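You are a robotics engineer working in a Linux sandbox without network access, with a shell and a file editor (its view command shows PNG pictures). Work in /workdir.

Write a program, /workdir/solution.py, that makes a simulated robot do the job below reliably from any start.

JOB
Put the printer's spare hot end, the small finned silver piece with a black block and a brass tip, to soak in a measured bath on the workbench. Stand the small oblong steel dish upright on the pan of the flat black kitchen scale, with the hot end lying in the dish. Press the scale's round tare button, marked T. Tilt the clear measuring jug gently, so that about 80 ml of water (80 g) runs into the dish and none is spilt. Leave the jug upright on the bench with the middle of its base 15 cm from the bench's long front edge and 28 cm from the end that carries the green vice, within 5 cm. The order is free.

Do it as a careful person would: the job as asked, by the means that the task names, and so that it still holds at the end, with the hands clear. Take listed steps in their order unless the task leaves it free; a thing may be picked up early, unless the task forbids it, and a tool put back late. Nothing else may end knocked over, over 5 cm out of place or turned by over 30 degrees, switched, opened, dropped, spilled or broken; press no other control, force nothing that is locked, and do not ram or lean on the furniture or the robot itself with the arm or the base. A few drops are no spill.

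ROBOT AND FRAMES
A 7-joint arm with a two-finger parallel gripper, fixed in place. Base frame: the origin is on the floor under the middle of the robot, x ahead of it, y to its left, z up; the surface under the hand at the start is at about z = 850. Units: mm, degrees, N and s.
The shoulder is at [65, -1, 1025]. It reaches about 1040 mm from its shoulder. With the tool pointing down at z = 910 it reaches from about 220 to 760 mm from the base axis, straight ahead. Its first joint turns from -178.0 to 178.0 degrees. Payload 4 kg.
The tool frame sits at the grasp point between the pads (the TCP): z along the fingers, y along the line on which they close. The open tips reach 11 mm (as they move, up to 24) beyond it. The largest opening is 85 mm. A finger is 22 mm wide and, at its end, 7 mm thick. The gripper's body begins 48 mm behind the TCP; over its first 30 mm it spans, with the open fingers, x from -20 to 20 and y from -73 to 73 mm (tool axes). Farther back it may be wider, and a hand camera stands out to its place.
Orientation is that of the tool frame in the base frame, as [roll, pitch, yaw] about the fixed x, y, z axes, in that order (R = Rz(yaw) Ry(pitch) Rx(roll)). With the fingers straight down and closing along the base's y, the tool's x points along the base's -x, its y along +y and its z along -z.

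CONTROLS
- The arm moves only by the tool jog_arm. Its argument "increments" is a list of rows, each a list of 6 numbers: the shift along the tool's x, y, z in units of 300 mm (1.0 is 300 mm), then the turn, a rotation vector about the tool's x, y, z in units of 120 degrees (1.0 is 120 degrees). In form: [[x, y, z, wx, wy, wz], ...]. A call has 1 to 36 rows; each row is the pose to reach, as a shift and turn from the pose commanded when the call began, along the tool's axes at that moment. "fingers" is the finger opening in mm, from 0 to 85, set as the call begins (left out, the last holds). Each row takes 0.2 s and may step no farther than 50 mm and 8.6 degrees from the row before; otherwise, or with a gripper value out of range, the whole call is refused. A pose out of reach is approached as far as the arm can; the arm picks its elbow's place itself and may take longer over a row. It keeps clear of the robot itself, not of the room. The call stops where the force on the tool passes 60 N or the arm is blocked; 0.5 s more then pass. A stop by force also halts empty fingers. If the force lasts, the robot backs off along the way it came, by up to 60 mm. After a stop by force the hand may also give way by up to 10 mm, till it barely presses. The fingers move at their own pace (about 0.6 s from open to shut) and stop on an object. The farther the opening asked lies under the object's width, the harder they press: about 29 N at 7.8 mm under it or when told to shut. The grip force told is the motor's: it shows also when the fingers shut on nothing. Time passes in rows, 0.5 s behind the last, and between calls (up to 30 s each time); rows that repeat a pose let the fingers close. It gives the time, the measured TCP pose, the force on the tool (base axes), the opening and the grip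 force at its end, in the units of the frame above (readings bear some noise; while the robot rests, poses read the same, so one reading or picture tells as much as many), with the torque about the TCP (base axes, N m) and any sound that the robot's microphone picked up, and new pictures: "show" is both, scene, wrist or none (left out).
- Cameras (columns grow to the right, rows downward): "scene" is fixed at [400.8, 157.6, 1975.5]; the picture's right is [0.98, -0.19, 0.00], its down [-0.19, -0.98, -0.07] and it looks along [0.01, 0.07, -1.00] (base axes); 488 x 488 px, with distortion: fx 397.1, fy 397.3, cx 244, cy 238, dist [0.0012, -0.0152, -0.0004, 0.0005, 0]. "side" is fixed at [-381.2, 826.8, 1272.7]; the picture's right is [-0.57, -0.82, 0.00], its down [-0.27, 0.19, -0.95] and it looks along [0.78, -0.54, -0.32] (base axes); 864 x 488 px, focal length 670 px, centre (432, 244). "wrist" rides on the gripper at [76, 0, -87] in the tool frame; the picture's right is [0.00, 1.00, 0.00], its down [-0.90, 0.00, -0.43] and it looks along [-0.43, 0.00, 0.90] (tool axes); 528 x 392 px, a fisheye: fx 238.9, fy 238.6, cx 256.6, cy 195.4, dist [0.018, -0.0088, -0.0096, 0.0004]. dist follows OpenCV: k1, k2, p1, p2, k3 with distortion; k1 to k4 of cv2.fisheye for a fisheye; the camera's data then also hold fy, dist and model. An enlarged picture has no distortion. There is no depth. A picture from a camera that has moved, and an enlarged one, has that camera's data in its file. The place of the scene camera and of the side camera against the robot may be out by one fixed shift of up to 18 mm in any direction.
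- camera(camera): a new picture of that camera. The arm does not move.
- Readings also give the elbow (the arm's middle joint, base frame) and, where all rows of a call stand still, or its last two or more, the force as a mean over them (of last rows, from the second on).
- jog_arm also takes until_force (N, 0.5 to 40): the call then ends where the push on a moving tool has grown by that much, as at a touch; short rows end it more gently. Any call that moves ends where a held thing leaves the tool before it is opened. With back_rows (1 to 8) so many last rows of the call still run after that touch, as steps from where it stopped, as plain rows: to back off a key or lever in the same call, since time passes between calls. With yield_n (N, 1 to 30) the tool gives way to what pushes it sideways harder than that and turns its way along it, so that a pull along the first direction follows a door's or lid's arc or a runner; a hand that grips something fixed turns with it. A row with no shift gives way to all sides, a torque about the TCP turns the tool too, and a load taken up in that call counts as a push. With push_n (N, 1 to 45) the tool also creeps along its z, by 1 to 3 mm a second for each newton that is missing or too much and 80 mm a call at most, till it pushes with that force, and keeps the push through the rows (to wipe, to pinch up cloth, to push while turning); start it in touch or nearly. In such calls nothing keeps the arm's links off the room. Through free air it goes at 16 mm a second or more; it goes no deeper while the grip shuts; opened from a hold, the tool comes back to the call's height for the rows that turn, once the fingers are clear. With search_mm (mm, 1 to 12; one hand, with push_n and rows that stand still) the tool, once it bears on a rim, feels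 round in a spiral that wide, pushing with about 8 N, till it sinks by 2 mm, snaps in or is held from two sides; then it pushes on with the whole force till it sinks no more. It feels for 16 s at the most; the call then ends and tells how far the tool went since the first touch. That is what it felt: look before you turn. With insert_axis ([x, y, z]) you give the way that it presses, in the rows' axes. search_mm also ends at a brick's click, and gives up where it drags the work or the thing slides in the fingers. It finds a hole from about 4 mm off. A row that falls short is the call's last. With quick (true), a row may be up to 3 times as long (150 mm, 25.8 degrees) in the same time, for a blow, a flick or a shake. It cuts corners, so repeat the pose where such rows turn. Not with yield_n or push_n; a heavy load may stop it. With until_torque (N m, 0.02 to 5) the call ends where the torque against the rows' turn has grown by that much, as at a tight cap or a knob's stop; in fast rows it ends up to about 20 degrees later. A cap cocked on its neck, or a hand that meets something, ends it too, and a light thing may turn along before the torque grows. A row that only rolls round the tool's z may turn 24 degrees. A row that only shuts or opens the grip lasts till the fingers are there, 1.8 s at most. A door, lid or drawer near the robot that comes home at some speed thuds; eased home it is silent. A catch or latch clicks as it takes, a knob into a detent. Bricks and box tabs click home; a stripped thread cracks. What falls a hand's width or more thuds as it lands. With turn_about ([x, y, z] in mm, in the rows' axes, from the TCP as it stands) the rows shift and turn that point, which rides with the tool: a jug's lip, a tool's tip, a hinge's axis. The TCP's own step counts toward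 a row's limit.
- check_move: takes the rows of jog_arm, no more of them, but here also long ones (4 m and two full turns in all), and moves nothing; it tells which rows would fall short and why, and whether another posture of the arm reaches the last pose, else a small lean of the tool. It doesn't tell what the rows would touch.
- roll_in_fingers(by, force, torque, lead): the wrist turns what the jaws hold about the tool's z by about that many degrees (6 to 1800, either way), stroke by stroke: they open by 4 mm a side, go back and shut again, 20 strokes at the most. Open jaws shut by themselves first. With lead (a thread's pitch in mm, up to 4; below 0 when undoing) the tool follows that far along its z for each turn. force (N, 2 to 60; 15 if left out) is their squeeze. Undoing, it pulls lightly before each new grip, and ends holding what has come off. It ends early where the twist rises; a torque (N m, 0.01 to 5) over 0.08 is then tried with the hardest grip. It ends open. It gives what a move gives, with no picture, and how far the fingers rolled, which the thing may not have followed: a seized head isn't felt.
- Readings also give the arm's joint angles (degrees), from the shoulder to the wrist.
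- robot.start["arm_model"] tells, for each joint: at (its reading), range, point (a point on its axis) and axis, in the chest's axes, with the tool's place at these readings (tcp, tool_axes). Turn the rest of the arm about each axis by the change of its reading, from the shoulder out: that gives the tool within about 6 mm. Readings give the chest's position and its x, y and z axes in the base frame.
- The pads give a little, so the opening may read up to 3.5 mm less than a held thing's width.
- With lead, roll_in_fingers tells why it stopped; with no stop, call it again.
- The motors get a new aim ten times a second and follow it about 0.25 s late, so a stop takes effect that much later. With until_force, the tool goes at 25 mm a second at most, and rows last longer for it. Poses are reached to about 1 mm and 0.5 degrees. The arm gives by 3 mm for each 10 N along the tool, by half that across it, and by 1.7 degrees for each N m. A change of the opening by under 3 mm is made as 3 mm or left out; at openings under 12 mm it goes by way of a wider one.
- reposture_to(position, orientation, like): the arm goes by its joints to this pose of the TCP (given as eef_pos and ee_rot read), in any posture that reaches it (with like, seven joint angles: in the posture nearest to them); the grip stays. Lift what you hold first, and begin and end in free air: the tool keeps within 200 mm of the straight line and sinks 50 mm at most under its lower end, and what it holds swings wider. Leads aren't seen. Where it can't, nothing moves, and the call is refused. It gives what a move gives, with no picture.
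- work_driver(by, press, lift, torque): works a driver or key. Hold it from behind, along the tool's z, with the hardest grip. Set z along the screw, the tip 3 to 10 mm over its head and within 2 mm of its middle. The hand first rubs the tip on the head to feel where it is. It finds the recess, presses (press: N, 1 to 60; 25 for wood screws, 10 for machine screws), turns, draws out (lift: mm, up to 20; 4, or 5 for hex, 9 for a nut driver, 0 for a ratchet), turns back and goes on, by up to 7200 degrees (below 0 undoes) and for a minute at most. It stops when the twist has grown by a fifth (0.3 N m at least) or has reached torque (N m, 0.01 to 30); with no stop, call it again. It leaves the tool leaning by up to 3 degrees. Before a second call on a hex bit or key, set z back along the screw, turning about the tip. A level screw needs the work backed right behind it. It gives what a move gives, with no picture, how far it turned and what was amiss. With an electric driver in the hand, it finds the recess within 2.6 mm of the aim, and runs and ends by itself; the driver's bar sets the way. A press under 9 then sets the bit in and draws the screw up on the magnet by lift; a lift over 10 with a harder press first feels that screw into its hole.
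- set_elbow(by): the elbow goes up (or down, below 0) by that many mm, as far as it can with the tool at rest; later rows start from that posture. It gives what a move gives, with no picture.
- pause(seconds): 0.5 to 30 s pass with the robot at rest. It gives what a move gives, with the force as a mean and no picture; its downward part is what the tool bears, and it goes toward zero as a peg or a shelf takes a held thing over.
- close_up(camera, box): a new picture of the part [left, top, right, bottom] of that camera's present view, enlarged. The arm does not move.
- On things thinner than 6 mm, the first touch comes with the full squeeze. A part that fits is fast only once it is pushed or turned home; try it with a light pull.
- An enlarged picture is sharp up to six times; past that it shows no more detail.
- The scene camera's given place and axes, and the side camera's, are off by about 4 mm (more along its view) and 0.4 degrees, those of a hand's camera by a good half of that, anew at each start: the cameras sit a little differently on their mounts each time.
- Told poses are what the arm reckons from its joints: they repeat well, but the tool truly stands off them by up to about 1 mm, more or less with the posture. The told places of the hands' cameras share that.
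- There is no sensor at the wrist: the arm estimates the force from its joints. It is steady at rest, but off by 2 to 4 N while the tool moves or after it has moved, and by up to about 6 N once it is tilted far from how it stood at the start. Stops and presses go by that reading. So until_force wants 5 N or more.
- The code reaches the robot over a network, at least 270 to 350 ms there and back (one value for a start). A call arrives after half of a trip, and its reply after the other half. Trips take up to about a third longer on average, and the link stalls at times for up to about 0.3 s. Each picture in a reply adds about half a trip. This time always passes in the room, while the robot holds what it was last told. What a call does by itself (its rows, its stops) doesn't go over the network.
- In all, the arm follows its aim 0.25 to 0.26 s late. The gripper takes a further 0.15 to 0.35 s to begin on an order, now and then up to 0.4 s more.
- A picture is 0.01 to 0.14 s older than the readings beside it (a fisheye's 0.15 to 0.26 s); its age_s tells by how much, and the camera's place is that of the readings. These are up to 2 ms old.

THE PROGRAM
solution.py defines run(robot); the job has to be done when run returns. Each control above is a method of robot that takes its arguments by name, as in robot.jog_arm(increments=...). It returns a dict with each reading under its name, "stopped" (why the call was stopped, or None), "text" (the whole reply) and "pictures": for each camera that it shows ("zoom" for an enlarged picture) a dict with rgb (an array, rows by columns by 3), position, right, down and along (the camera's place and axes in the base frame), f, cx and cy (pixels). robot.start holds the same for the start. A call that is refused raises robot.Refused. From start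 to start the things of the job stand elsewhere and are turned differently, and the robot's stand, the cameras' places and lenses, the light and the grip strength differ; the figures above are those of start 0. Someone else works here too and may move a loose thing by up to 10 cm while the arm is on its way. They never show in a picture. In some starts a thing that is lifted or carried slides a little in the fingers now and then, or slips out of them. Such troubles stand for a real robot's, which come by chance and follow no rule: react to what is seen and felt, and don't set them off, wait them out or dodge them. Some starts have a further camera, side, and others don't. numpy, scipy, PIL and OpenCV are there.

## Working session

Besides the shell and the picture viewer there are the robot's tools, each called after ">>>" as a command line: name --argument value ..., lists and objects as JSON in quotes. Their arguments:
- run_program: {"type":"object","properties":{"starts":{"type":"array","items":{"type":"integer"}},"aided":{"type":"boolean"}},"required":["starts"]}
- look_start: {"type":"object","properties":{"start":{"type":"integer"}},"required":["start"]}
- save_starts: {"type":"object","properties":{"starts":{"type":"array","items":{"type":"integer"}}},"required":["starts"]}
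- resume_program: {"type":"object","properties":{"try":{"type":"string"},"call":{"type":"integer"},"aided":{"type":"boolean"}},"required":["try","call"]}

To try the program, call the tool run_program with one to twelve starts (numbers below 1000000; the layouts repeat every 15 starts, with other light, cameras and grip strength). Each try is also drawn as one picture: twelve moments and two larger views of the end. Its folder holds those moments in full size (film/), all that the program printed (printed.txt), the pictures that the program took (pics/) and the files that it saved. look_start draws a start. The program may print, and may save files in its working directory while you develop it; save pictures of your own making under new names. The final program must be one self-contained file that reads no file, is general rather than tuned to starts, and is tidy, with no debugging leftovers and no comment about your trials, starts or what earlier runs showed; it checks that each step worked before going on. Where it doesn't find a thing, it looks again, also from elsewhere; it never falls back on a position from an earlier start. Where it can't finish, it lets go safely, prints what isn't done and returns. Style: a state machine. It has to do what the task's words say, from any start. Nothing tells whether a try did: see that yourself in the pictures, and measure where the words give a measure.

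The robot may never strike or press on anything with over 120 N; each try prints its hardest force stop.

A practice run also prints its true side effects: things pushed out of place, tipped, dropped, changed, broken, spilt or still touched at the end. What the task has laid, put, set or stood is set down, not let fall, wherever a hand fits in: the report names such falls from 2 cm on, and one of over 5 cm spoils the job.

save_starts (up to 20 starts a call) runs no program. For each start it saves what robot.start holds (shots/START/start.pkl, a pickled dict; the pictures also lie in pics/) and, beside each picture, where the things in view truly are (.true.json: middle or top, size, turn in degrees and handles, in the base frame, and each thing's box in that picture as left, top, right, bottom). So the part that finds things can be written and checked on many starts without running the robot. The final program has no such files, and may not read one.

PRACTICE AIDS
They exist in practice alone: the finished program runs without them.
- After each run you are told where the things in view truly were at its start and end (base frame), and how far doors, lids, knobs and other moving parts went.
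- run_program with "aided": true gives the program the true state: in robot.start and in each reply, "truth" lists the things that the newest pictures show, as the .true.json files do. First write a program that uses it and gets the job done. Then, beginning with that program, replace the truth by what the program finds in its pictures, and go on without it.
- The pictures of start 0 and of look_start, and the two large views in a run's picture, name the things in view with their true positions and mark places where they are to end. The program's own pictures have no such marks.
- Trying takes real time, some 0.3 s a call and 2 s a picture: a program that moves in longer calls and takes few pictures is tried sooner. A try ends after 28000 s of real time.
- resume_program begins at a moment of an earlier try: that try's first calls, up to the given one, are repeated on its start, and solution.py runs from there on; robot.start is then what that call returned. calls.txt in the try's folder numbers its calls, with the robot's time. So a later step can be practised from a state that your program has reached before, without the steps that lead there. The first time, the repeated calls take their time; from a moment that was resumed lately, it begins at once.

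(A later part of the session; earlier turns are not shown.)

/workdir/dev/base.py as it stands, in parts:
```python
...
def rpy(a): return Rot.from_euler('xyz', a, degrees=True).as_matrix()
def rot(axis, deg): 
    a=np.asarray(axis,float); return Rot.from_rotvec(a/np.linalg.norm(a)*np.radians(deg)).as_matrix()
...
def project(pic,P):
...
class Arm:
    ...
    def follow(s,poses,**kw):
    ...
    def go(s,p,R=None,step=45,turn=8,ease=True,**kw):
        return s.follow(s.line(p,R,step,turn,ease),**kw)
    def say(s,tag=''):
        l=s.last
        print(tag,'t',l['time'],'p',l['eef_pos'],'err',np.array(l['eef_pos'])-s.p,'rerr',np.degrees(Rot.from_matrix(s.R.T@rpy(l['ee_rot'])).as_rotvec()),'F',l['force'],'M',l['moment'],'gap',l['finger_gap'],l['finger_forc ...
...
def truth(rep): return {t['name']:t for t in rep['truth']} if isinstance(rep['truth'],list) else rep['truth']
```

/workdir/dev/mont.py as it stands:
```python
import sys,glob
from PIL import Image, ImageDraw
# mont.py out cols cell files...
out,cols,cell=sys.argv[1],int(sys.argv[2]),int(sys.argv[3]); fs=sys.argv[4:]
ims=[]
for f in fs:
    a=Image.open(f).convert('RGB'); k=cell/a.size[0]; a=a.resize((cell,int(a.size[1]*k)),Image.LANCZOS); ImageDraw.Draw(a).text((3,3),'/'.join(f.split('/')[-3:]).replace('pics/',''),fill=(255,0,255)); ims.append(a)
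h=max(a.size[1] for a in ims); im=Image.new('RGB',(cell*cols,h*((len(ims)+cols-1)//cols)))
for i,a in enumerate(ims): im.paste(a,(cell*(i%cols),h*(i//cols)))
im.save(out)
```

```bash
cd /workdir; cat dev/e7.py; echo ------; cat dev/e6.py; echo -----; cat dev/ls_truth.py
```

```text
def repost(a,K,p,R,like):
    q,e=K.ik(p,R,like,pref=np.array(like,float))
    a.last=a.r.reposture_to(position=[float(x) for x in p],orientation=[float(x) for x in Rot.from_matrix(R).as_euler('xyz',degrees=True)],like=[float(x) for x in q]); a.p,a.R=np.array(p),R
def hold(a,n=5,**kw): return a.follow([(a.p,a.R)]*n,**kw)
def tr(a,n):
    t=truth(a.last).get(n); print('   ',n,t and [t[k] for k in ('centre','yaw','tilt')]); return t
def run(robot):
    a=Arm(robot); K=Kin(robot.start); T=truth(robot.start)
    pan=np.array(T['kitchen scale pan']['top']); btn=np.array(T['kitchen scale tare button']['handles'][0]); disp=btn-55*U
    E=rot(Z,15)@U; W=np.cross(Z,E)
    d=T['steel dish']; e=rot(Z,d['yaw'])@[1,0,0]
    if e@V>0: e=-e
    w=np.cross(Z,e); g=np.array(d['centre'])-28*w+25*e; g[2]=850+10+24
    R=frame(-Z,e)
    repost(a,K,np.r_[g[:2],1050],R,[10,45,0,50,0,70,-120])
    a.go(g+60*Z,R,fingers=22,show='wrist'); a.go(g,step=15); hold(a,fingers=0,show='wrist'); a.say('dish'); tr(a,'steel dish')
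    a.go(g+80*Z); R=frame(-Z,E); g=pan-28*W+25*E+34*Z
    a.go(g+60*Z,R,show='wrist'); a.say('over pan')
    a.go(g+8*Z); a.go(g-6*Z,step=3,ease=False,until_force=6); a.say('set'); hold(a,fingers=22); a.go(a.p+70*Z,show='wrist'); tr(a,'steel dish')
    h=T['spare hot end']; e=rot(Z,h['yaw'])@[1,0,0]; g=np.array(h['centre'])-18*e; g[2]=850+8+23
    if e@(U-V)<0: e=-e; sg=-1
    else: sg=1
    R=frame(-Z,e); 
    a.go(np.r_[g[:2],1000],R,fingers=42); a.go(g+60*Z,show='wrist'); a.go(g,step=15); hold(a,fingers=0,show='wrist'); a.say('hot end'); tr(a,'spare hot end')
    a.go(g+80*Z); R=frame(-Z,E); g=pan-(14+18*sg)*E+33*Z
    a.go(g+60*Z,R,show='wrist'); a.go(g+12*Z); a.go(g-6*Z,step=3,ease=False,until_force=6); a.say('lay'); hold(a,fingers=27,show='wrist'); a.say('open'); tr(a,'spare hot end'); tr(a,'steel dish'); a.go(a.p+20*Z,show='wrist');  tr(a,'steel dish'); a.go(a.p+50*Z,show='wrist'); tr(a,'spare hot end')
    a.go(btn+60*Z,fingers=0,show='wrist'); a.go(btn+32*Z); a.follow(a.line(btn+18*Z,step=2,ease=False),until_force=7); a.say('press')
    a.go(btn+200*Z,show='wrist')
    t=T['measuring jug']; az,lean,depth=56,10,18
    e=rot(Z,t['yaw'])@[1,0,0]; ax=np.array(t['centre'])-13.5*e; ax[2]=850
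    n=rot(Z,-az)@e; tg=np.cross(Z,n); up=Z*np.cos(.06)+n*np.sin(.06)
    h=ax+n*(57.5-depth*.06)+Z*(145-depth)
    z=-up*np.cos(np.radians(lean))+tg*np.sin(np.radians(lean)); R=frame(z,tg)
    a.go(h-80*z,R,fingers=30,show='wrist'); a.go(h,step=15); hold(a,fingers=0,show='wrist'); a.say('jug'); tr(a,'measuring jug')
    a.go(h+70*Z,step=8); a.say('lift')
    a.go(pan+130*U-50*V+200*Z,step=20,show='wrist'); a.say('at pan'); tr(a,'measuring jug')
------
def hold(a,n=5,**kw): return a.follow([(a.p,a.R)]*n,**kw)
def run(robot):
    a=Arm(robot); print(list(robot.start)); T=truth(robot.start)
    t=T['measuring jug']; print(t)
    pan=np.array([198,660,868.]); disp=np.array([171,564,868.])-55*U
    e=rot(Z,t['yaw'])@[1,0,0]; ax=np.array(t['centre'])-13.5*e; ax[2]-=72.5
    lip=ax-73*e+143*Z; off=a.p-lip; R=a.R
    SC=robot.camera(camera='scene')['pictures']['scene']; SD=robot.camera(camera='side')['pictures']['side']
    psi=20; Y=rot(Z,-45+psi-t['yaw']); e2=Y@e
    def pose(th):
        Q=rot(np.cross(Z,e2),-th)@Y; c,s=np.cos(np.radians(th)),np.sin(np.radians(th))
        L=pan+15*e2; L[2]=885+143*c-22*s+max(0,25-th)*2
        return L+Q@off,Q@R
    a.go(*pose(0),step=20,turn=3)
    a.follow([pose(t) for t in np.arange(1,48,1.)]); a.say('32')
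    th=47
    def look(tag):
        c=project(SD,pan+30*Z-40*V); r=robot.close_up(camera='side',box=[int(c[0]-72),int(c[1]-50),int(c[0]+72),int(c[1]+31)])
        t=truth(r).get('measuring jug'); print(tag,a.last['time'],t and (t["centre"],t["tilt"],t["yaw"]))
    while th<58:
        a.follow([pose(t) for t in th+np.arange(1,11)*.15]); th+=1.5
        hold(a,15); a.say(th); look(th)
        if 'out of reach' in a.last['text']: print(a.last['text']); break
        
-----
import json,pickle,glob,sys
import numpy as np
for s in range(20):
    d=pickle.load(open(f'shots/{s}/start.pkl','rb'))
    th={}
    for f in glob.glob(f'shots/{s}/pics/*.true.json'):
        for t in json.load(open(f))['things']: th[t['name']]=t
    print('==',s,d['eef_pos'],d['ee_rot'],d['joint angles'],list(d['pictures']),d['pictures']['scene']['position'],d['pictures']['scene']['f'],d['chest position'], d['pictures'].get('side',{}).get('position'))
    for n in ['workbench','spare hot end','steel dish','measuring jug','kitchen scale','kitchen scale pan','kitchen scale tare button']:
        t=th.get(n)
        if t: print('   ',n,t.get('centre',t.get('top')),t.get('size'),t.get('yaw'),t.get('handles',''))
    print('    others',[n for n in th if n not in ['workbench','spare hot end','steel dish','measuring jug','kitchen scale','kitchen scale pan','kitchen scale tare button']])
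```

View /workdir/start0/pics/000_scene.png

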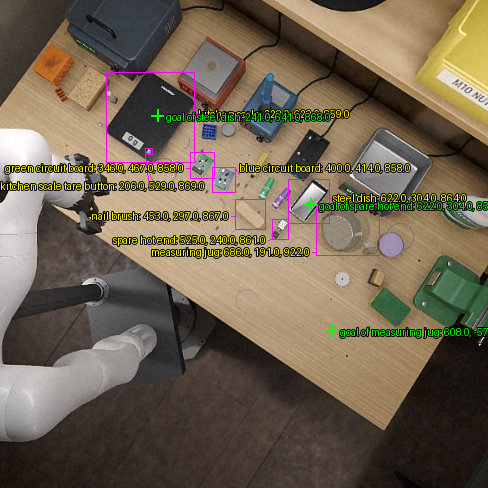

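```bash
cd /workdir; python dev/mont.py dev/m0.png 4 480 $(for s in 0 1 2 3 4 5 6 7 8 9 10 11; do ls shots/$s/pics/*scene.png; done); python dev/ls_truth.py | head -60; cat runs/009_start11/calls.txt | cut -c1-200 | head -40
```

```text
== 0 [141.3, 348.8, 1181.0] [-180.0, 0.0, 180.0] [76.6, 6.5, 0.0, 74.8, 0.0, 98.7, 103.3] ['scene', 'wrist', 'side'] [ 400.8  157.6 1975.5] 397.1 [-0.1, -0.2, 1024.9] [-381.2  826.8 1272.7]
    workbench [403.0, 346.0, 850.0] [540.0, 1360.0] -135.0 
    spare hot end [525.0, 240.0, 861.0] [62.0, 22.0, 22.0] -136.0 
    steel dish [622.0, 304.0, 864.0] [115.0, 60.0, 28.0] -139.0 
    measuring jug [686.0, 191.0, 922.0] [173.0, 120.0, 145.0] -45.0 [[743.0, 134.0, 930.0]]
    kitchen scale [228.0, 629.0, 859.0] [170.0, 220.0, 18.0] -45.0 
    kitchen scale pan [241.0, 641.0, 868.0] [146.0, 140.0] -45.0 
    kitchen scale tare button [206.0, 529.0, 869.0] None None [[206.0, 529.0, 871.0]]
    others ['small bolt', 'green circuit board', 'blue wire end', 'blue circuit board', 'nail brush']
== 1 [166.9, 337.0, 1129.1] [-180.0, 0.0, -180.0] [72.0, 5.4, -0.2, 85.5, 0.0, 89.1, 107.8] ['scene', 'wrist', 'side'] [  26.8  545.2 1907. ] 439.8 [-0.1, -0.1, 1024.8] [-481.3  742.3 1320. ]
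    workbench [368.0, 382.0, 850.0] [540.0, 1360.0] -135.0 
    spare hot end [512.0, 272.0, 861.0] [62.0, 22.0, 22.0] 176.0 
    steel dish [587.0, 340.0, 864.0] [115.0, 60.0, 28.0] -139.0 
    measuring jug [650.0, 226.0, 922.0] [173.0, 120.0, 145.0] -45.0 [[707.0, 170.0, 930.0]]
    kitchen scale [193.0, 664.0, 859.0] [170.0, 220.0, 18.0] -45.0 
    kitchen scale pan [206.0, 677.0, 868.0] [146.0, 140.0] -45.0 
    kitchen scale tare button [171.0, 564.0, 869.0] None None [[171.0, 564.0, 871.0]]
    others ['small bolt', 'green circuit board', 'blue circuit board', 'nail brush', 'blue wire end', 'half printed block', 'green battery cell', 'solder wire dispenser']
== 2 [394.7, 235.4, 1124.9] [-180.0, 0.0, 180.0] [32.4, 13.1, -3.4, 77.0, 0.8, 89.9, 144.3] ['scene', 'wrist', 'side'] [ 287.9  -63.8 1914.2] 423.4 [-0.2, -0.1, 1024.9] [ 165.  -583.1 1375.7]
    workbench [474.0, 347.0, 850.0] [540.0, 1360.0] -135.0 
    spare hot end [605.0, 237.0, 861.0] [62.0, 22.0, 22.0] -155.0 
    steel dish [693.0, 304.0, 864.0] [115.0, 60.0, 28.0] -139.0 
    measuring jug [757.0, 191.0, 922.0] [173.0, 120.0, 145.0] -45.0 [[813.0, 134.0, 930.0]]
    kitchen scale pan [312.0, 641.0, 868.0] [146.0, 140.0] -45.0 
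    kitchen scale tare button [277.0, 529.0, 869.0] None None [[277.0, 529.0, 871.0]]
    others ['nail brush', 'blue circuit board', 'green battery cell', 'green circuit board', 'small bolt', 'purple battery cell', 'solder wire dispenser', 'cordless soldering iron']
== 3 [372.6, -55.3, 1179.1] [-179.9, 0.1, -179.9] [-124.9, -25.7, -72.5, 79.9, -25.6, 106.5, -133.5] ['scene', 'wrist', 'side'] [ 494.1  167.1 1972.9] 441.4 [0.1, -0.1, 1024.8] [-154.8 1063.7 1226.4]
    workbench [438.0, 382.0, 850.0] [540.0, 1360.0] -135.0 
    spare hot end [597.0, 267.0, 861.0] [62.0, 22.0, 22.0] -105.0 
    steel dish [482.0, 190.0, 864.0] [115.0, 60.0, 28.0] 9.0 
    measuring jug [721.0, 226.0, 922.0] [173.0, 120.0, 145.0] -45.0 [[778.0, 170.0, 930.0]]
    kitchen scale pan [276.0, 677.0, 868.0] [146.0, 140.0] -45.0 
    kitchen scale tare button [242.0, 564.0, 869.0] None None [[242.0, 564.0, 871.0]]
    others []
== 4 [225.7, 300.7, 1138.6] [180.0, 0.0, -179.9] [60.5, 4.0, -0.4, 85.4, 0.0, 90.7, 119.1] ['scene', 'wrist', 'side'] [ 590.6  -31.  1922.4] 425.4 [-0.1, -0.0, 1024.8] [1003.  -449.7 1255.5]
    workbench [474.0, 347.0, 850.0] [540.0, 1360.0] -135.0 
    spare hot end [633.0, 232.0, 861.0] [62.0, 22.0, 22.0] -105.0 
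    steel dish [555.0, 138.0, 864.0] [115.0, 60.0, 28.0] 164.0 
    measuring jug [757.0, 191.0, 922.0] [173.0, 120.0, 145.0] -45.0 [[813.0, 134.0, 930.0]]
    kitchen scale [299.0, 629.0, 859.0] [170.0, 220.0, 18.0] -45.0 
    kitchen scale pan [312.0, 641.0, 868.0] [146.0, 140.0] -45.0 
    kitchen scale tare button [277.0, 529.0, 869.0] None None [[277.0, 529.0, 871.0]]
    others ['small bolt', 'green circuit board', 'blue circuit board', 'nail brush', 'half printed block']
== 5 [86.4, 366.0, 1199.6] [179.9, 0.0, 180.0] [87.5, 8.1, 2.3, 69.5, -0.4, 102.4, 94.7] ['scene', 'wrist', 'side'] [ 475.7  -36.6 1907.2] 391.8 [0.0, -0.0, 1024.8] [ 275.5 -613.2 1300.8]
    workbench [368.0, 382.0, 850.0] [540.0, 1360.0] -135.0 
    spare hot end [501.0, 273.0, 861.0] [62.0, 22.0, 22.0] -60.0 
    steel dish [587.0, 340.0, 864.0] [115.0, 60.0, 28.0] -139.0 
    measuring jug [650.0, 226.0, 922.0] [173.0, 120.0, 145.0] -45.0 [[707.0, 170.0, 930.0]]
    kitchen scale pan [206.0, 677.0, 868.0] [146.0, 140.0] -45.0 
    kitchen scale tare button [171.0, 564.0, 869.0] None None [[171.0, 564.0, 871.0]]
    others ['green circuit board', 'blue circuit board']
== 6 [349.5, 138.9, 1208.3] [180.0, 0.0, 180.0] [25.8, 2.1, 0.4, 74.6, 0.0, 103.4, 154.6] ['scene', 'wrist', 'side'] [ 207.5  370.3 1971.8] 437.1 [0.0, 0.1, 1024.8] [ 255.3 -588.2 1387.2]
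    workbench [438.0, 382.0, 850.0] [540.0, 1360.0] -135.0 
    spare hot end [597.0, 267.0, 861.0] [62.0, 22.0, 22.0] -105.0 
    steel dish [452.0, 233.0, 864.0] [115.0, 60.0, 28.0] 146.0 
    measuring jug [721.0, 226.0, 922.0] [173.0, 120.0, 145.0] -45.0 [[778.0, 169.0, 930.0]]
    kitchen scale pan [276.0, 677.0, 868.0] [146.0, 140.0] -45.0 
    kitchen scale tare button [242.0, 564.0, 869.0] None None [[242.0, 564.0, 871.0]]
    others ['nail brush', 'small bolt']
== 7 [418.1, 190.8, 1120.6] [-180.0, 0.0, 180.0] [1.4, 15.8, -36.7, 77.5, 9.4, 89.7, 143.0] ['scene', 'wrist', 'side'] [ 136.   436.8 1963.8] 430.9 [-0.1, 0.1, 1024.8] [1160.5 -599.1 1448.3]
1 15.1 s reposture_to
2 17.2 s jog_arm
3 19.3 s jog_arm
4 21.9 s jog_arm
5 23.4 s jog_arm
6 28.5 s jog_arm
7 29.9 s jog_arm
8 31.9 s jog_arm
9 34.1 s jog_arm
10 35.5 s jog_arm
11 39.9 s jog_arm
12 41.2 s jog_arm
13 43.3 s jog_arm
14 45.7 s jog_arm
15 47.3 s jog_arm
16 51.7 s jog_arm
17 53.1 s jog_arm
18 55.1 s jog_arm
19 57.4 s jog_arm
20 58.6 s jog_arm
21 60.1 s jog_arm
22 62.1 s jog_arm
23 63.4 s jog_arm
24 65.7 s jog_arm
25 67.9 s jog_arm
26 72.9 s jog_arm
27 75.4 s jog_arm
28 77.8 s jog_arm
29 81.6 s jog_arm
30 89.8 s jog_arm
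31 91.4 s jog_arm
```

View /workdir/dev/m0.png

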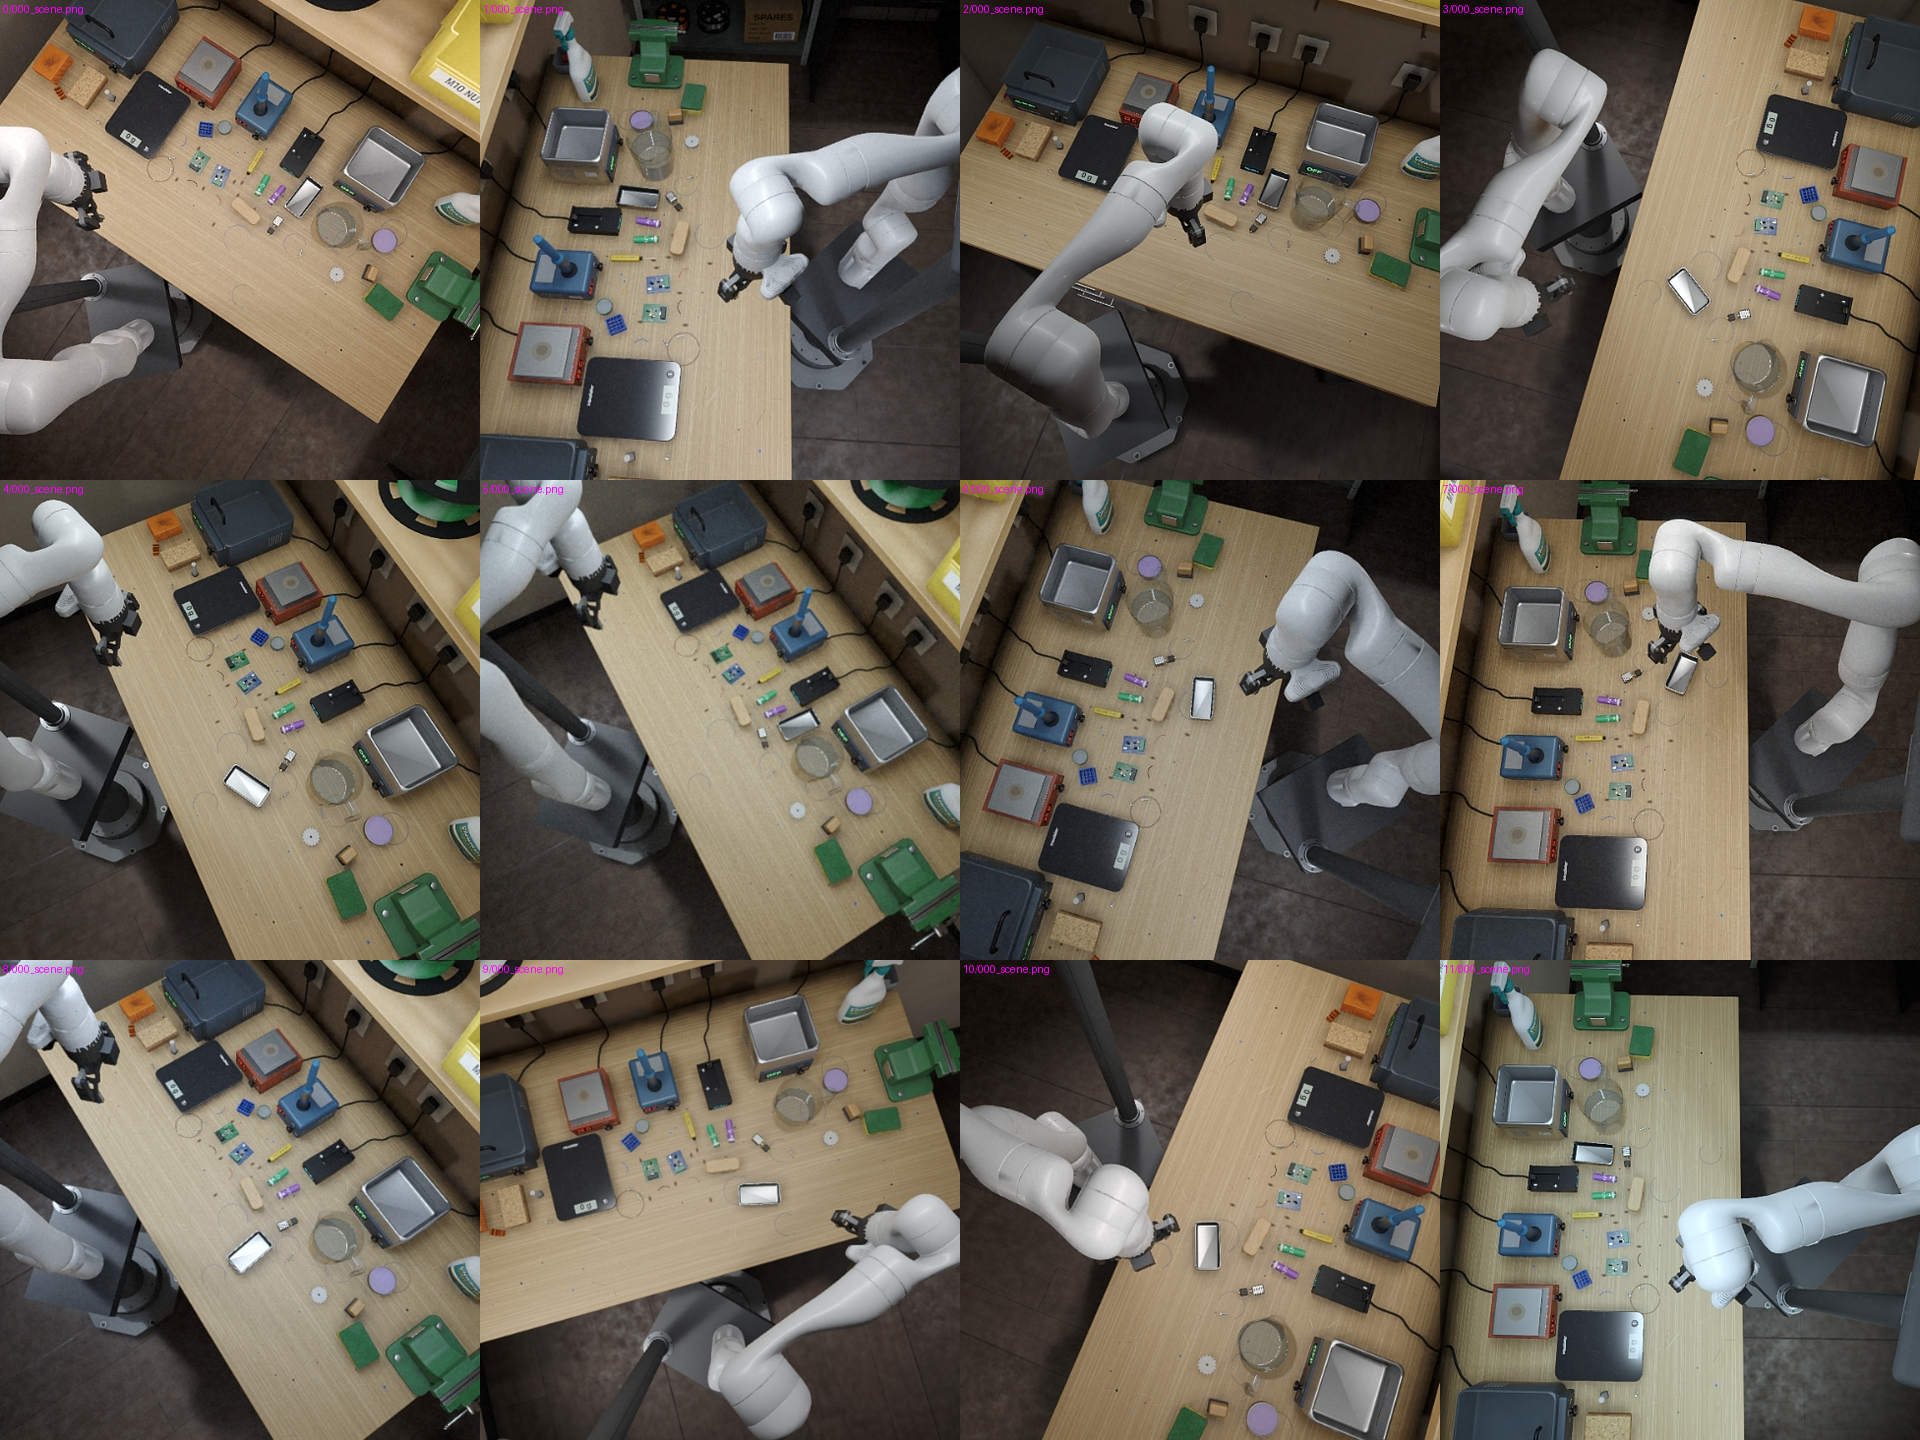

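```bash
cd /workdir; cat > dev/e9.py <<'EOF'
from scipy.optimize import least_squares
def hold(a,n=5,**kw): return a.follow([(a.p,a.R)]*n,**kw)
def inhand(a):
    obs=[]; p0,R0=a.p.copy(),a.R.copy()
    for Q in (np.eye(3),rot(U,10),rot(V,-10),rot(U,-10),rot(V,10)):
        a.go(p0,Q@R0,turn=3); hold(a,3,show='wrist'); t=truth(a.last)['measuring jug']
        obs.append((np.array(a.last['eef_pos']),rpy(a.last['ee_rot']),t)); print(t)
    a.go(p0,R0,turn=3)
    def res(x):
        r=[]
        for p,R,t in obs:
            J=R@R0.T@Rot.from_rotvec(x[:3]).as_matrix()@rot(Z,obs[0][2]['yaw'])
            c=p+R@x[3:]
            r+=list(c-t['centre'])+[np.degrees(np.arccos(J[2,2]))-t['tilt'],np.degrees(np.arctan2(J[1,0],J[0,0]))-t['yaw']]
        return r
    s=least_squares(res,np.r_[.01,.01,0,R0.T@(obs[0][2]['centre']-p0)]); print(np.degrees(s.x[:3]),s.x[3:],np.abs(s.fun).max())
    J=R0.T@Rot.from_rotvec(s.x[:3]).as_matrix()@rot(Z,obs[0][2]['yaw'])
    base=s.x[3:]+J@[-13.5,0,-72.5]
    print('J',J.tolist(),'base',base.tolist())
    return J,base
def run(robot):
    a=Arm(robot)
    J,base=inhand(a)
    dish=np.array([239,642,868.]); e2=rot(Z,-29)@[1,0,0]
    SD=robot.camera(camera='side')['pictures']['side']
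    lip=base+J@[-73,0,143]
    def pose(th):
        Q=rot(np.cross(Z,e2),-th)@rot(Z,-29); c,s=np.cos(np.radians(th)),np.sin(np.radians(th))
        L=dish+10*e2; L[2]=882+143*c-22*s+max(0,25-th)*2
        R=Q@J.T
        return L-R@lip,R
    a.go(*pose(0),step=20,turn=3)
    a.follow([pose(t) for t in np.arange(1,31,1.)],show='both'); a.say('30')
    th=30
    def look(tag):
        c=project(SD,dish+50*Z); r=robot.close_up(camera='side',box=[int(c[0]-144),int(c[1]-81),int(c[0]+144),int(c[1]+81)])
        t=truth(r).get('measuring jug'); print(tag,a.last['time'],t and (t["centre"],t["tilt"],t["yaw"]))
    look(th)
EOF
cat dev/base.py dev/kin.py dev/e9.py > solution.py
```

```text
(no output)
```

>>> resume_program --try "runs/009_start11" --call 31 --aided true

```text
start 11: the program ran to its end; ended at 124 s after 15 calls; force stops 0; side effects: water jug is still touched; steel dish was let fall 3 cm into its place; picture: runs/012_start11/film.png
truly, at the start (base frame, mm): spare hot end middle [550.0, 243.0, 861.0], turned 141.0 degrees; steel dish middle [622.0, 304.0, 864.0], turned -139.0 degrees; kitchen scale tare button middle [206.0, 529.0, 869.0], slid to -0.0 (shut 0.0, open 2.0); measuring jug middle [686.0, 191.0, 922.0], turned -45.0 degrees; workbench top [403.0, 346.0, 850.0], turned -135.0 degrees; kitchen scale pan top [241.0, 641.0, 868.0], turned -45.0 degrees; small bolt middle [261.0, 455.0, 854.0], turned -115.0 degrees; small bolt middle [273.0, 492.0, 854.0], turned -5.0 degrees; red wire end middle [382.0, 347.0, 851.0], turned -75.0 degrees; green circuit board middle [346.0, 467.0, 858.0], turned -135.0 degrees; blue circuit board middle [400.0, 414.0, 858.0], turned -125.0 degrees; nail brush middle [453.0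, 297.0, 867.0], turned -53.0 degrees; blue wire end middle [315.0, 535.0, 851.0], turned -120.0 degrees; cordless soldering iron middle [545.0, 559.0, 1029.0], turned -135.0 degrees; half printed block middle [385.0, 555.0, 858.0], turned -108.0 degrees; kitchen scale middle [228.0, 629.0, 859.0], turned -45.0 degrees
truly, at the end (base frame, mm): spare hot end middle [550.0, 243.0, 861.0], turned 141.0 degrees; steel dish middle [239.0, 642.0, 882.0], turned -29.0 degrees; kitchen scale tare button middle [206.0, 529.0, 869.0], slid to -0.0 (shut 0.0, open 2.0); measuring jug middle [345.0, 584.0, 978.0], turned -29.0 degrees; workbench top [403.0, 346.0, 850.0], turned -135.0 degrees; blue wire end middle [315.0, 535.0, 851.0], turned -120.0 degrees; hot plate dial middle [388.0, 623.0, 880.0], turned to 0.0 degrees (shut 0.0, open 220.0); half printed block middle [385.0, 555.0, 858.0], turned -108.0 degrees; small bolt middle [273.0, 492.0, 854.0], turned -5.0 degrees; green circuit board middle [346.0, 467.0, 858.0], turned -135.0 degrees; kitchen scale middle [228.0, 629.0, 859.0], turned -45.0 degrees; small bolt middle [261.0, 455.0, 854.0], turned -115.0 degrees; solder paste tin middle [440.0, 550.0, 858.0], turned -45.0 degrees; cordless soldering iron middle [545.0, 559.0, 1029.0], turned -135.0 degrees; yellow wire end middle [441.0, 485.0, 851.0], turned -25.0 degrees; blue circuit board middle [400.0, 414.0, 858.0], turned -125.0 degrees
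truly, parts that move: kitchen scale tare button slides from 0 (shut) to 2 (open) mm: -0 at the start, -0 to 2 on the way, -0 at the end; sprung charger contact slides from 0 (shut) to 5 (open) mm: -0 at the start, -0 to -0 on the way, -0 at the end; soldering dial turns from 0 (shut) to 220 (open) degrees: 0 at the start, 0 to 0 on the way, 0 at the end; bath dial turns from 0 (shut) to 120 (open) degrees: 0 at the start, 0 to 0 on the way, 0 at the end; hot plate dial turns from 0 (shut) to 220 (open) degrees: 0 at the start, 0 to 0 on the way, 0 at the end; dryer dial turns from 0 (shut) to 270 (open) degrees: 0 at the start, 0 to 0 on the way, 0 at the end
{'name': 'measuring jug', 'centre': [318.0, 554.0, 1007.0], 'size': [173.0, 120.0, 145.0], 'yaw': -45.0, 'tilt': 5, 'foot_top_z': [926.0, 1087.0], 'handles': [[374.0, 498.0, 1019.0]]}
{'name': 'measuring jug', 'centre': [325.0, 561.0, 1016.0], 'size': [173.0, 120.0, 145.0], 'yaw': -46.0, 'tilt': 8, 'foot_top_z': [931.0, 1101.0], 'handles': [[379.0, 503.0, 1028.0]]}
{'name': 'measuring jug', 'centre': [326.0, 547.0, 1006.0], 'size': [173.0, 120.0, 145.0], 'yaw': -46.0, 'tilt': 14, 'foot_top_z': [913.0, 1099.0], 'handles': [[380.0, 492.0, 1032.0]]}
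{'name': 'measuring jug', 'centre': [311.0, 547.0, 1001.0], 'size': [173.0, 120.0, 145.0], 'yaw': -45.0, 'tilt': 13, 'foot_top_z': [912.0, 1090.0], 'handles': [[368.0, 492.0, 1013.0]]}
{'name': 'measuring jug', 'centre': [311.0, 562.0, 1011.0], 'size': [173.0, 120.0, 145.0], 'yaw': -45.0, 'tilt': 7, 'foot_top_z': [927.0, 1094.0], 'handles': [[368.0, 504.0, 1009.0]]}
[-4.77 -0.31 -0.47] [  1.93 -40.55  63.81] 0.6923319084561399
J [[0.825072138001751, 0.5441764990376956, 0.1520786145001863], [0.5628706615720477, -0.8150861477552305, -0.13715389195711433], [0.04932124729429276, 0.19876244522699776, -0.9788058566093277]] base [-20.232844559974318, -38.20746901147936, 134.10683611510598]
30 t 122.5 p [311.1, 548.6, 1036.3] err [ 0.74 -0.35  1.2 ] rerr [0.15 0.09 0.22] F [0.1, -1.7, -7.9] M [-0.29, 0.16, 0.11] gap 5.0 37.6 q [76.0, 40.7, -13.4, 60.2, 43.4, 85.1, -84.4] elb [131.1, 264.0, 1344.9] None
30 122.5 ([345.0, 584.0, 978.0], 30, -29.0)
```

```bash
cd /workdir; cat > dev/e10.py <<'EOF'
def hold(a,n=5,**kw): return a.follow([(a.p,a.R)]*n,**kw)
J=np.array([[0.825072138001751, 0.5441764990376956, 0.1520786145001863], [0.5628706615720477, -0.8150861477552305, -0.13715389195711433], [0.04932124729429276, 0.19876244522699776, -0.9788058566093277]]); base=np.array([-20.232844559974318, -38.20746901147936, 134.10683611510598])
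def run(robot):
    a=Arm(robot)
    dish=np.array([239,642,868.]); e2=rot(Z,-29)@[1,0,0]
    SD=robot.camera(camera='side')['pictures']['side']
    lip=base+J@[-73,0,143]
    def pose(th):
        Q=rot(np.cross(Z,e2),-th)@rot(Z,-29); c,s=np.cos(np.radians(th)),np.sin(np.radians(th))
        L=dish+10*e2; L[2]=882+143*c-22*s+max(0,25-th)*2
        R=Q@J.T
        return L-R@lip,R
    a.follow([pose(t) for t in np.arange(30,44.1,1.)],show='both'); a.say('44')
    th=44
    def look(tag):
        c=project(SD,dish+40*Z); r=robot.close_up(camera='side',box=[int(c[0]-128),int(c[1]-72),int(c[0]+128),int(c[1]+72)])
        t=truth(r).get('measuring jug'); print(tag,r['time'] if 'time' in r else a.last['time'],t and (t["centre"],t["tilt"],t["yaw"]))
    look(th)
    while th<53.9:
        a.follow([pose(t) for t in th+np.arange(1,6)*.2],show='wrist'); th+=1
        look(th)
        if 'out of reach' in a.last['text']: print(a.last['text']); break
    hold(a,10); look(th); hold(a,15); look(th)
EOF
cat dev/base.py dev/kin.py dev/e10.py > solution.py; tail -3 runs/012_start11/calls.txt
```

```text
44 115.0 s jog_arm
45 122.5 s jog_arm
46 123.2 s close_up
```

>>> resume_program --try "runs/012_start11" --call 45 --aided true

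```text
start 11: the program ran to its end; ended at 160 s after 27 calls; force stops 0; side effects: water jug tipped; water jug is still touched; steel dish was let fall 3 cm into its place; picture: runs/013_start11/film.png
truly, at the start (base frame, mm): spare hot end middle [550.0, 243.0, 861.0], turned 141.0 degrees; steel dish middle [622.0, 304.0, 864.0], turned -139.0 degrees; kitchen scale tare button middle [206.0, 529.0, 869.0], slid to -0.0 (shut 0.0, open 2.0); measuring jug middle [686.0, 191.0, 922.0], turned -45.0 degrees; workbench top [403.0, 346.0, 850.0], turned -135.0 degrees; kitchen scale pan top [241.0, 641.0, 868.0], turned -45.0 degrees; small bolt middle [261.0, 455.0, 854.0], turned -115.0 degrees; small bolt middle [273.0, 492.0, 854.0], turned -5.0 degrees; red wire end middle [382.0, 347.0, 851.0], turned -75.0 degrees; green circuit board middle [346.0, 467.0, 858.0], turned -135.0 degrees; blue circuit board middle [400.0, 414.0, 858.0], turned -125.0 degrees; nail brush middle [453.0, 297.0, 867.0], turned -53.0 degrees; blue wire end middle [315.0, 535.0, 851.0], turned -120.0 degrees; cordless soldering iron middle [545.0, 559.0, 1029.0], turned -135.0 degrees; half printed block middle [385.0, 555.0, 858.0], turned -108.0 degrees; kitchen scale middle [228.0, 629.0, 859.0], turned -45.0 degrees
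truly, at the end (base frame, mm): spare hot end middle [550.0, 243.0, 861.0], turned 141.0 degrees; steel dish middle [239.0, 642.0, 882.0], turned -29.0 degrees; kitchen scale tare button middle [206.0, 529.0, 869.0], slid to -0.0 (shut 0.0, open 2.0); measuring jug middle [337.0, 588.0, 974.0], turned -28.0 degrees; workbench top [403.0, 346.0, 850.0], turned -135.0 degrees; blue wire end middle [315.0, 535.0, 851.0], turned -120.0 degrees; hot plate dial middle [388.0, 623.0, 880.0], turned to 0.0 degrees (shut 0.0, open 220.0); small bolt middle [273.0, 492.0, 854.0], turned -5.0 degrees; kitchen scale middle [228.0, 629.0, 859.0], turned -45.0 degrees; half printed block middle [385.0, 555.0, 858.0], turned -108.0 degrees; small bolt middle [261.0, 455.0, 854.0], turned -115.0 degrees; green circuit board middle [346.0, 467.0, 858.0], turned -135.0 degrees; solder paste tin middle [440.0, 550.0, 858.0], turned -45.0 degrees; reflow hot plate middle [424.0, 707.0, 890.0], turned -135.0 degrees; yellow wire end middle [441.0, 485.0, 851.0], turned -25.0 degrees; blue circuit board middle [400.0, 414.0, 858.0], turned -125.0 degrees
truly, parts that move: kitchen scale tare button slides from 0 (shut) to 2 (open) mm: -0 at the start, -0 to -0 on the way, -0 at the end; hot plate dial turns from 0 (shut) to 220 (open) degrees: 0 at the start, 0 to 0 on the way, 0 at the end
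44 t 127.3 p [298.7, 555.6, 1032.1] err [-0.61  0.52 -0.14] rerr [-0.06  0.16 -0.23] F [1.9, 0.1, -7.0] M [-0.3, 0.46, -0.14] gap 5.0 38.1 q [85.0, 46.7, -8.1, 57.6, 52.0, 91.8, -87.2] elb [92.1, 304.0, 1313.9] None
44 127.3 ([345.0, 584.0, 979.0], 44, -29.0)
45 129.9 ([345.0, 584.0, 979.0], 45, -29.0)
46 132.3 ([344.0, 584.0, 978.0], 46, -29.0)
47 134.8 ([345.0, 584.0, 978.0], 47, -29.0)
48 137.2 ([345.0, 584.0, 978.0], 48, -29.0)
49 139.7 ([344.0, 585.0, 978.0], 49, -29.0)
50 142.2 ([344.0, 585.0, 979.0], 50, -29.0)
51 144.6 ([343.0, 585.0, 978.0], 51, -29.0)
52 147.1 ([338.0, 587.0, 975.0], 44, -28.0)
53 149.6 ([337.0, 587.0, 975.0], 45, -28.0)
54 152.0 ([337.0, 588.0, 975.0], 46, -28.0)
54 155.5 ([337.0, 588.0, 975.0], 46, -28.0)
54 159.8 ([337.0, 588.0, 974.0], 46, -28.0)
```

```bash
cd /workdir; ls runs/013_start11/pics | grep png | tr '\n' ' '; python dev/mont.py dev/m0.png 3 640 $(ls runs/013_start11/pics/*zoom.png | tail -12)
```

```text
064_scene.png 064_wrist.png 065_side.png 066_scene.png 066_wrist.png 067_zoom.png 068_wrist.png 069_zoom.png 070_wrist.png 071_zoom.png 072_wrist.png 074_zoom.png 075_wrist.png 076_zoom.png 077_wrist.png 078_zoom.png 079_wrist.png 081_zoom.png 082_wrist.png 083_zoom.png 084_wrist.png 085_zoom.png 086_wrist.png 087_zoom.png 089_wrist.png 090_zoom.png 092_zoom.png 095_zoom.png 
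```

View /workdir/dev/m0.png

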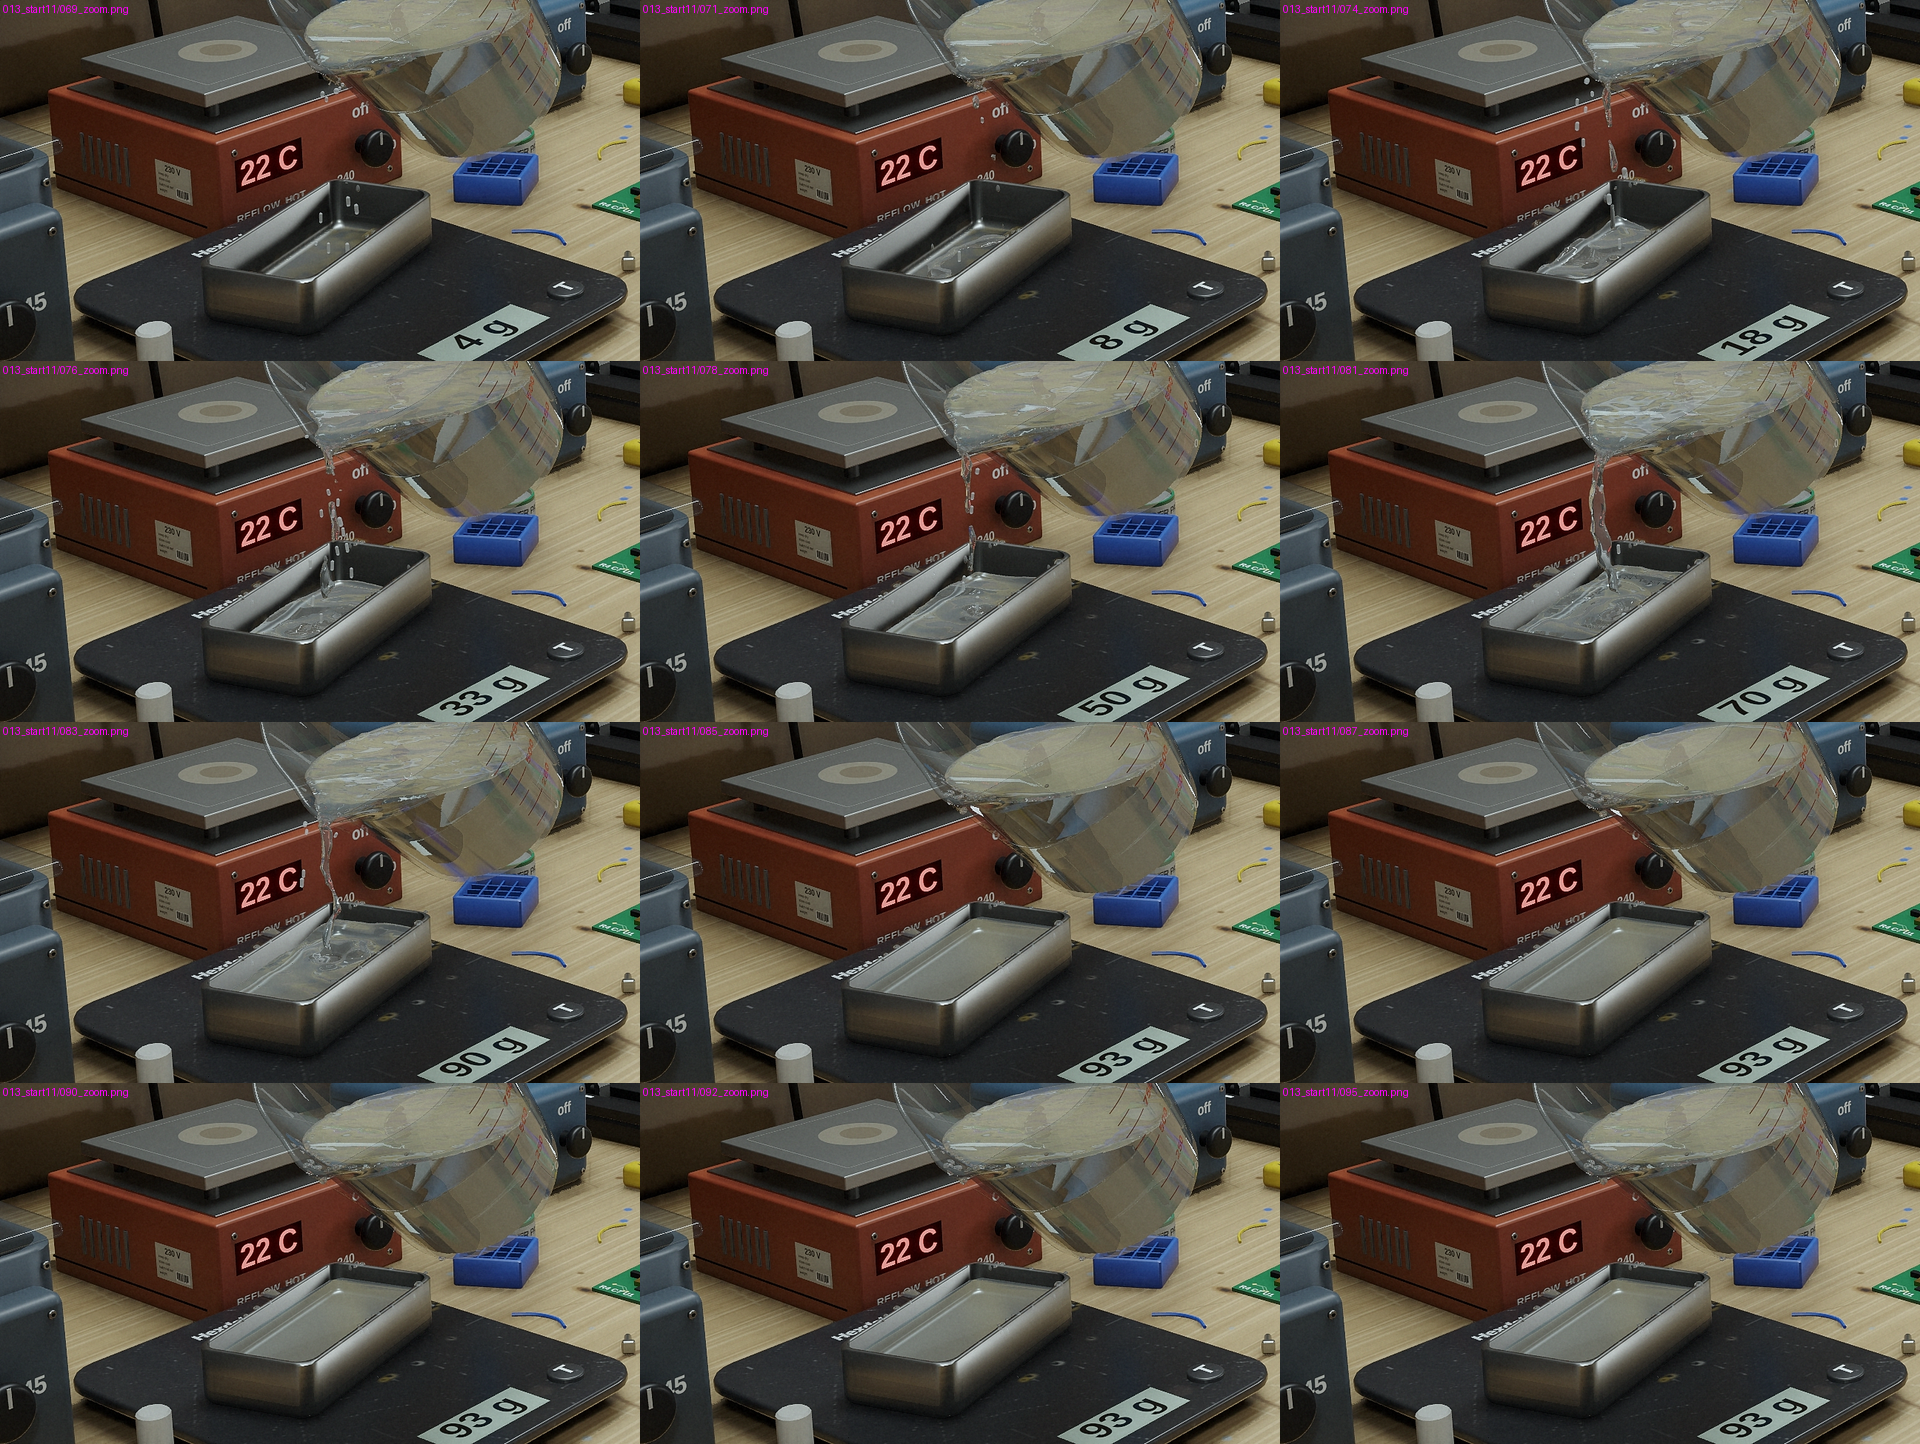

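```bash
cd /workdir; python dev/mont.py dev/m0.png 3 640 runs/012_start11/pics/0{55,57,59}_wrist.png 2>/dev/null; ls runs/012_start11/pics | grep png | tr '\n' ' '; python dev/mont.py dev/m0.png 3 640 $(ls runs/012_start11/pics/*wrist.png | tail -6 | head -3) runs/013_start11/pics/0{64,66,77,82,84,89}_wrist.png
```

```text
044_wrist.png 046_wrist.png 049_wrist.png 051_wrist.png 054_wrist.png 057_wrist.png 059_side.png 062_scene.png 062_wrist.png 063_zoom.png 
```

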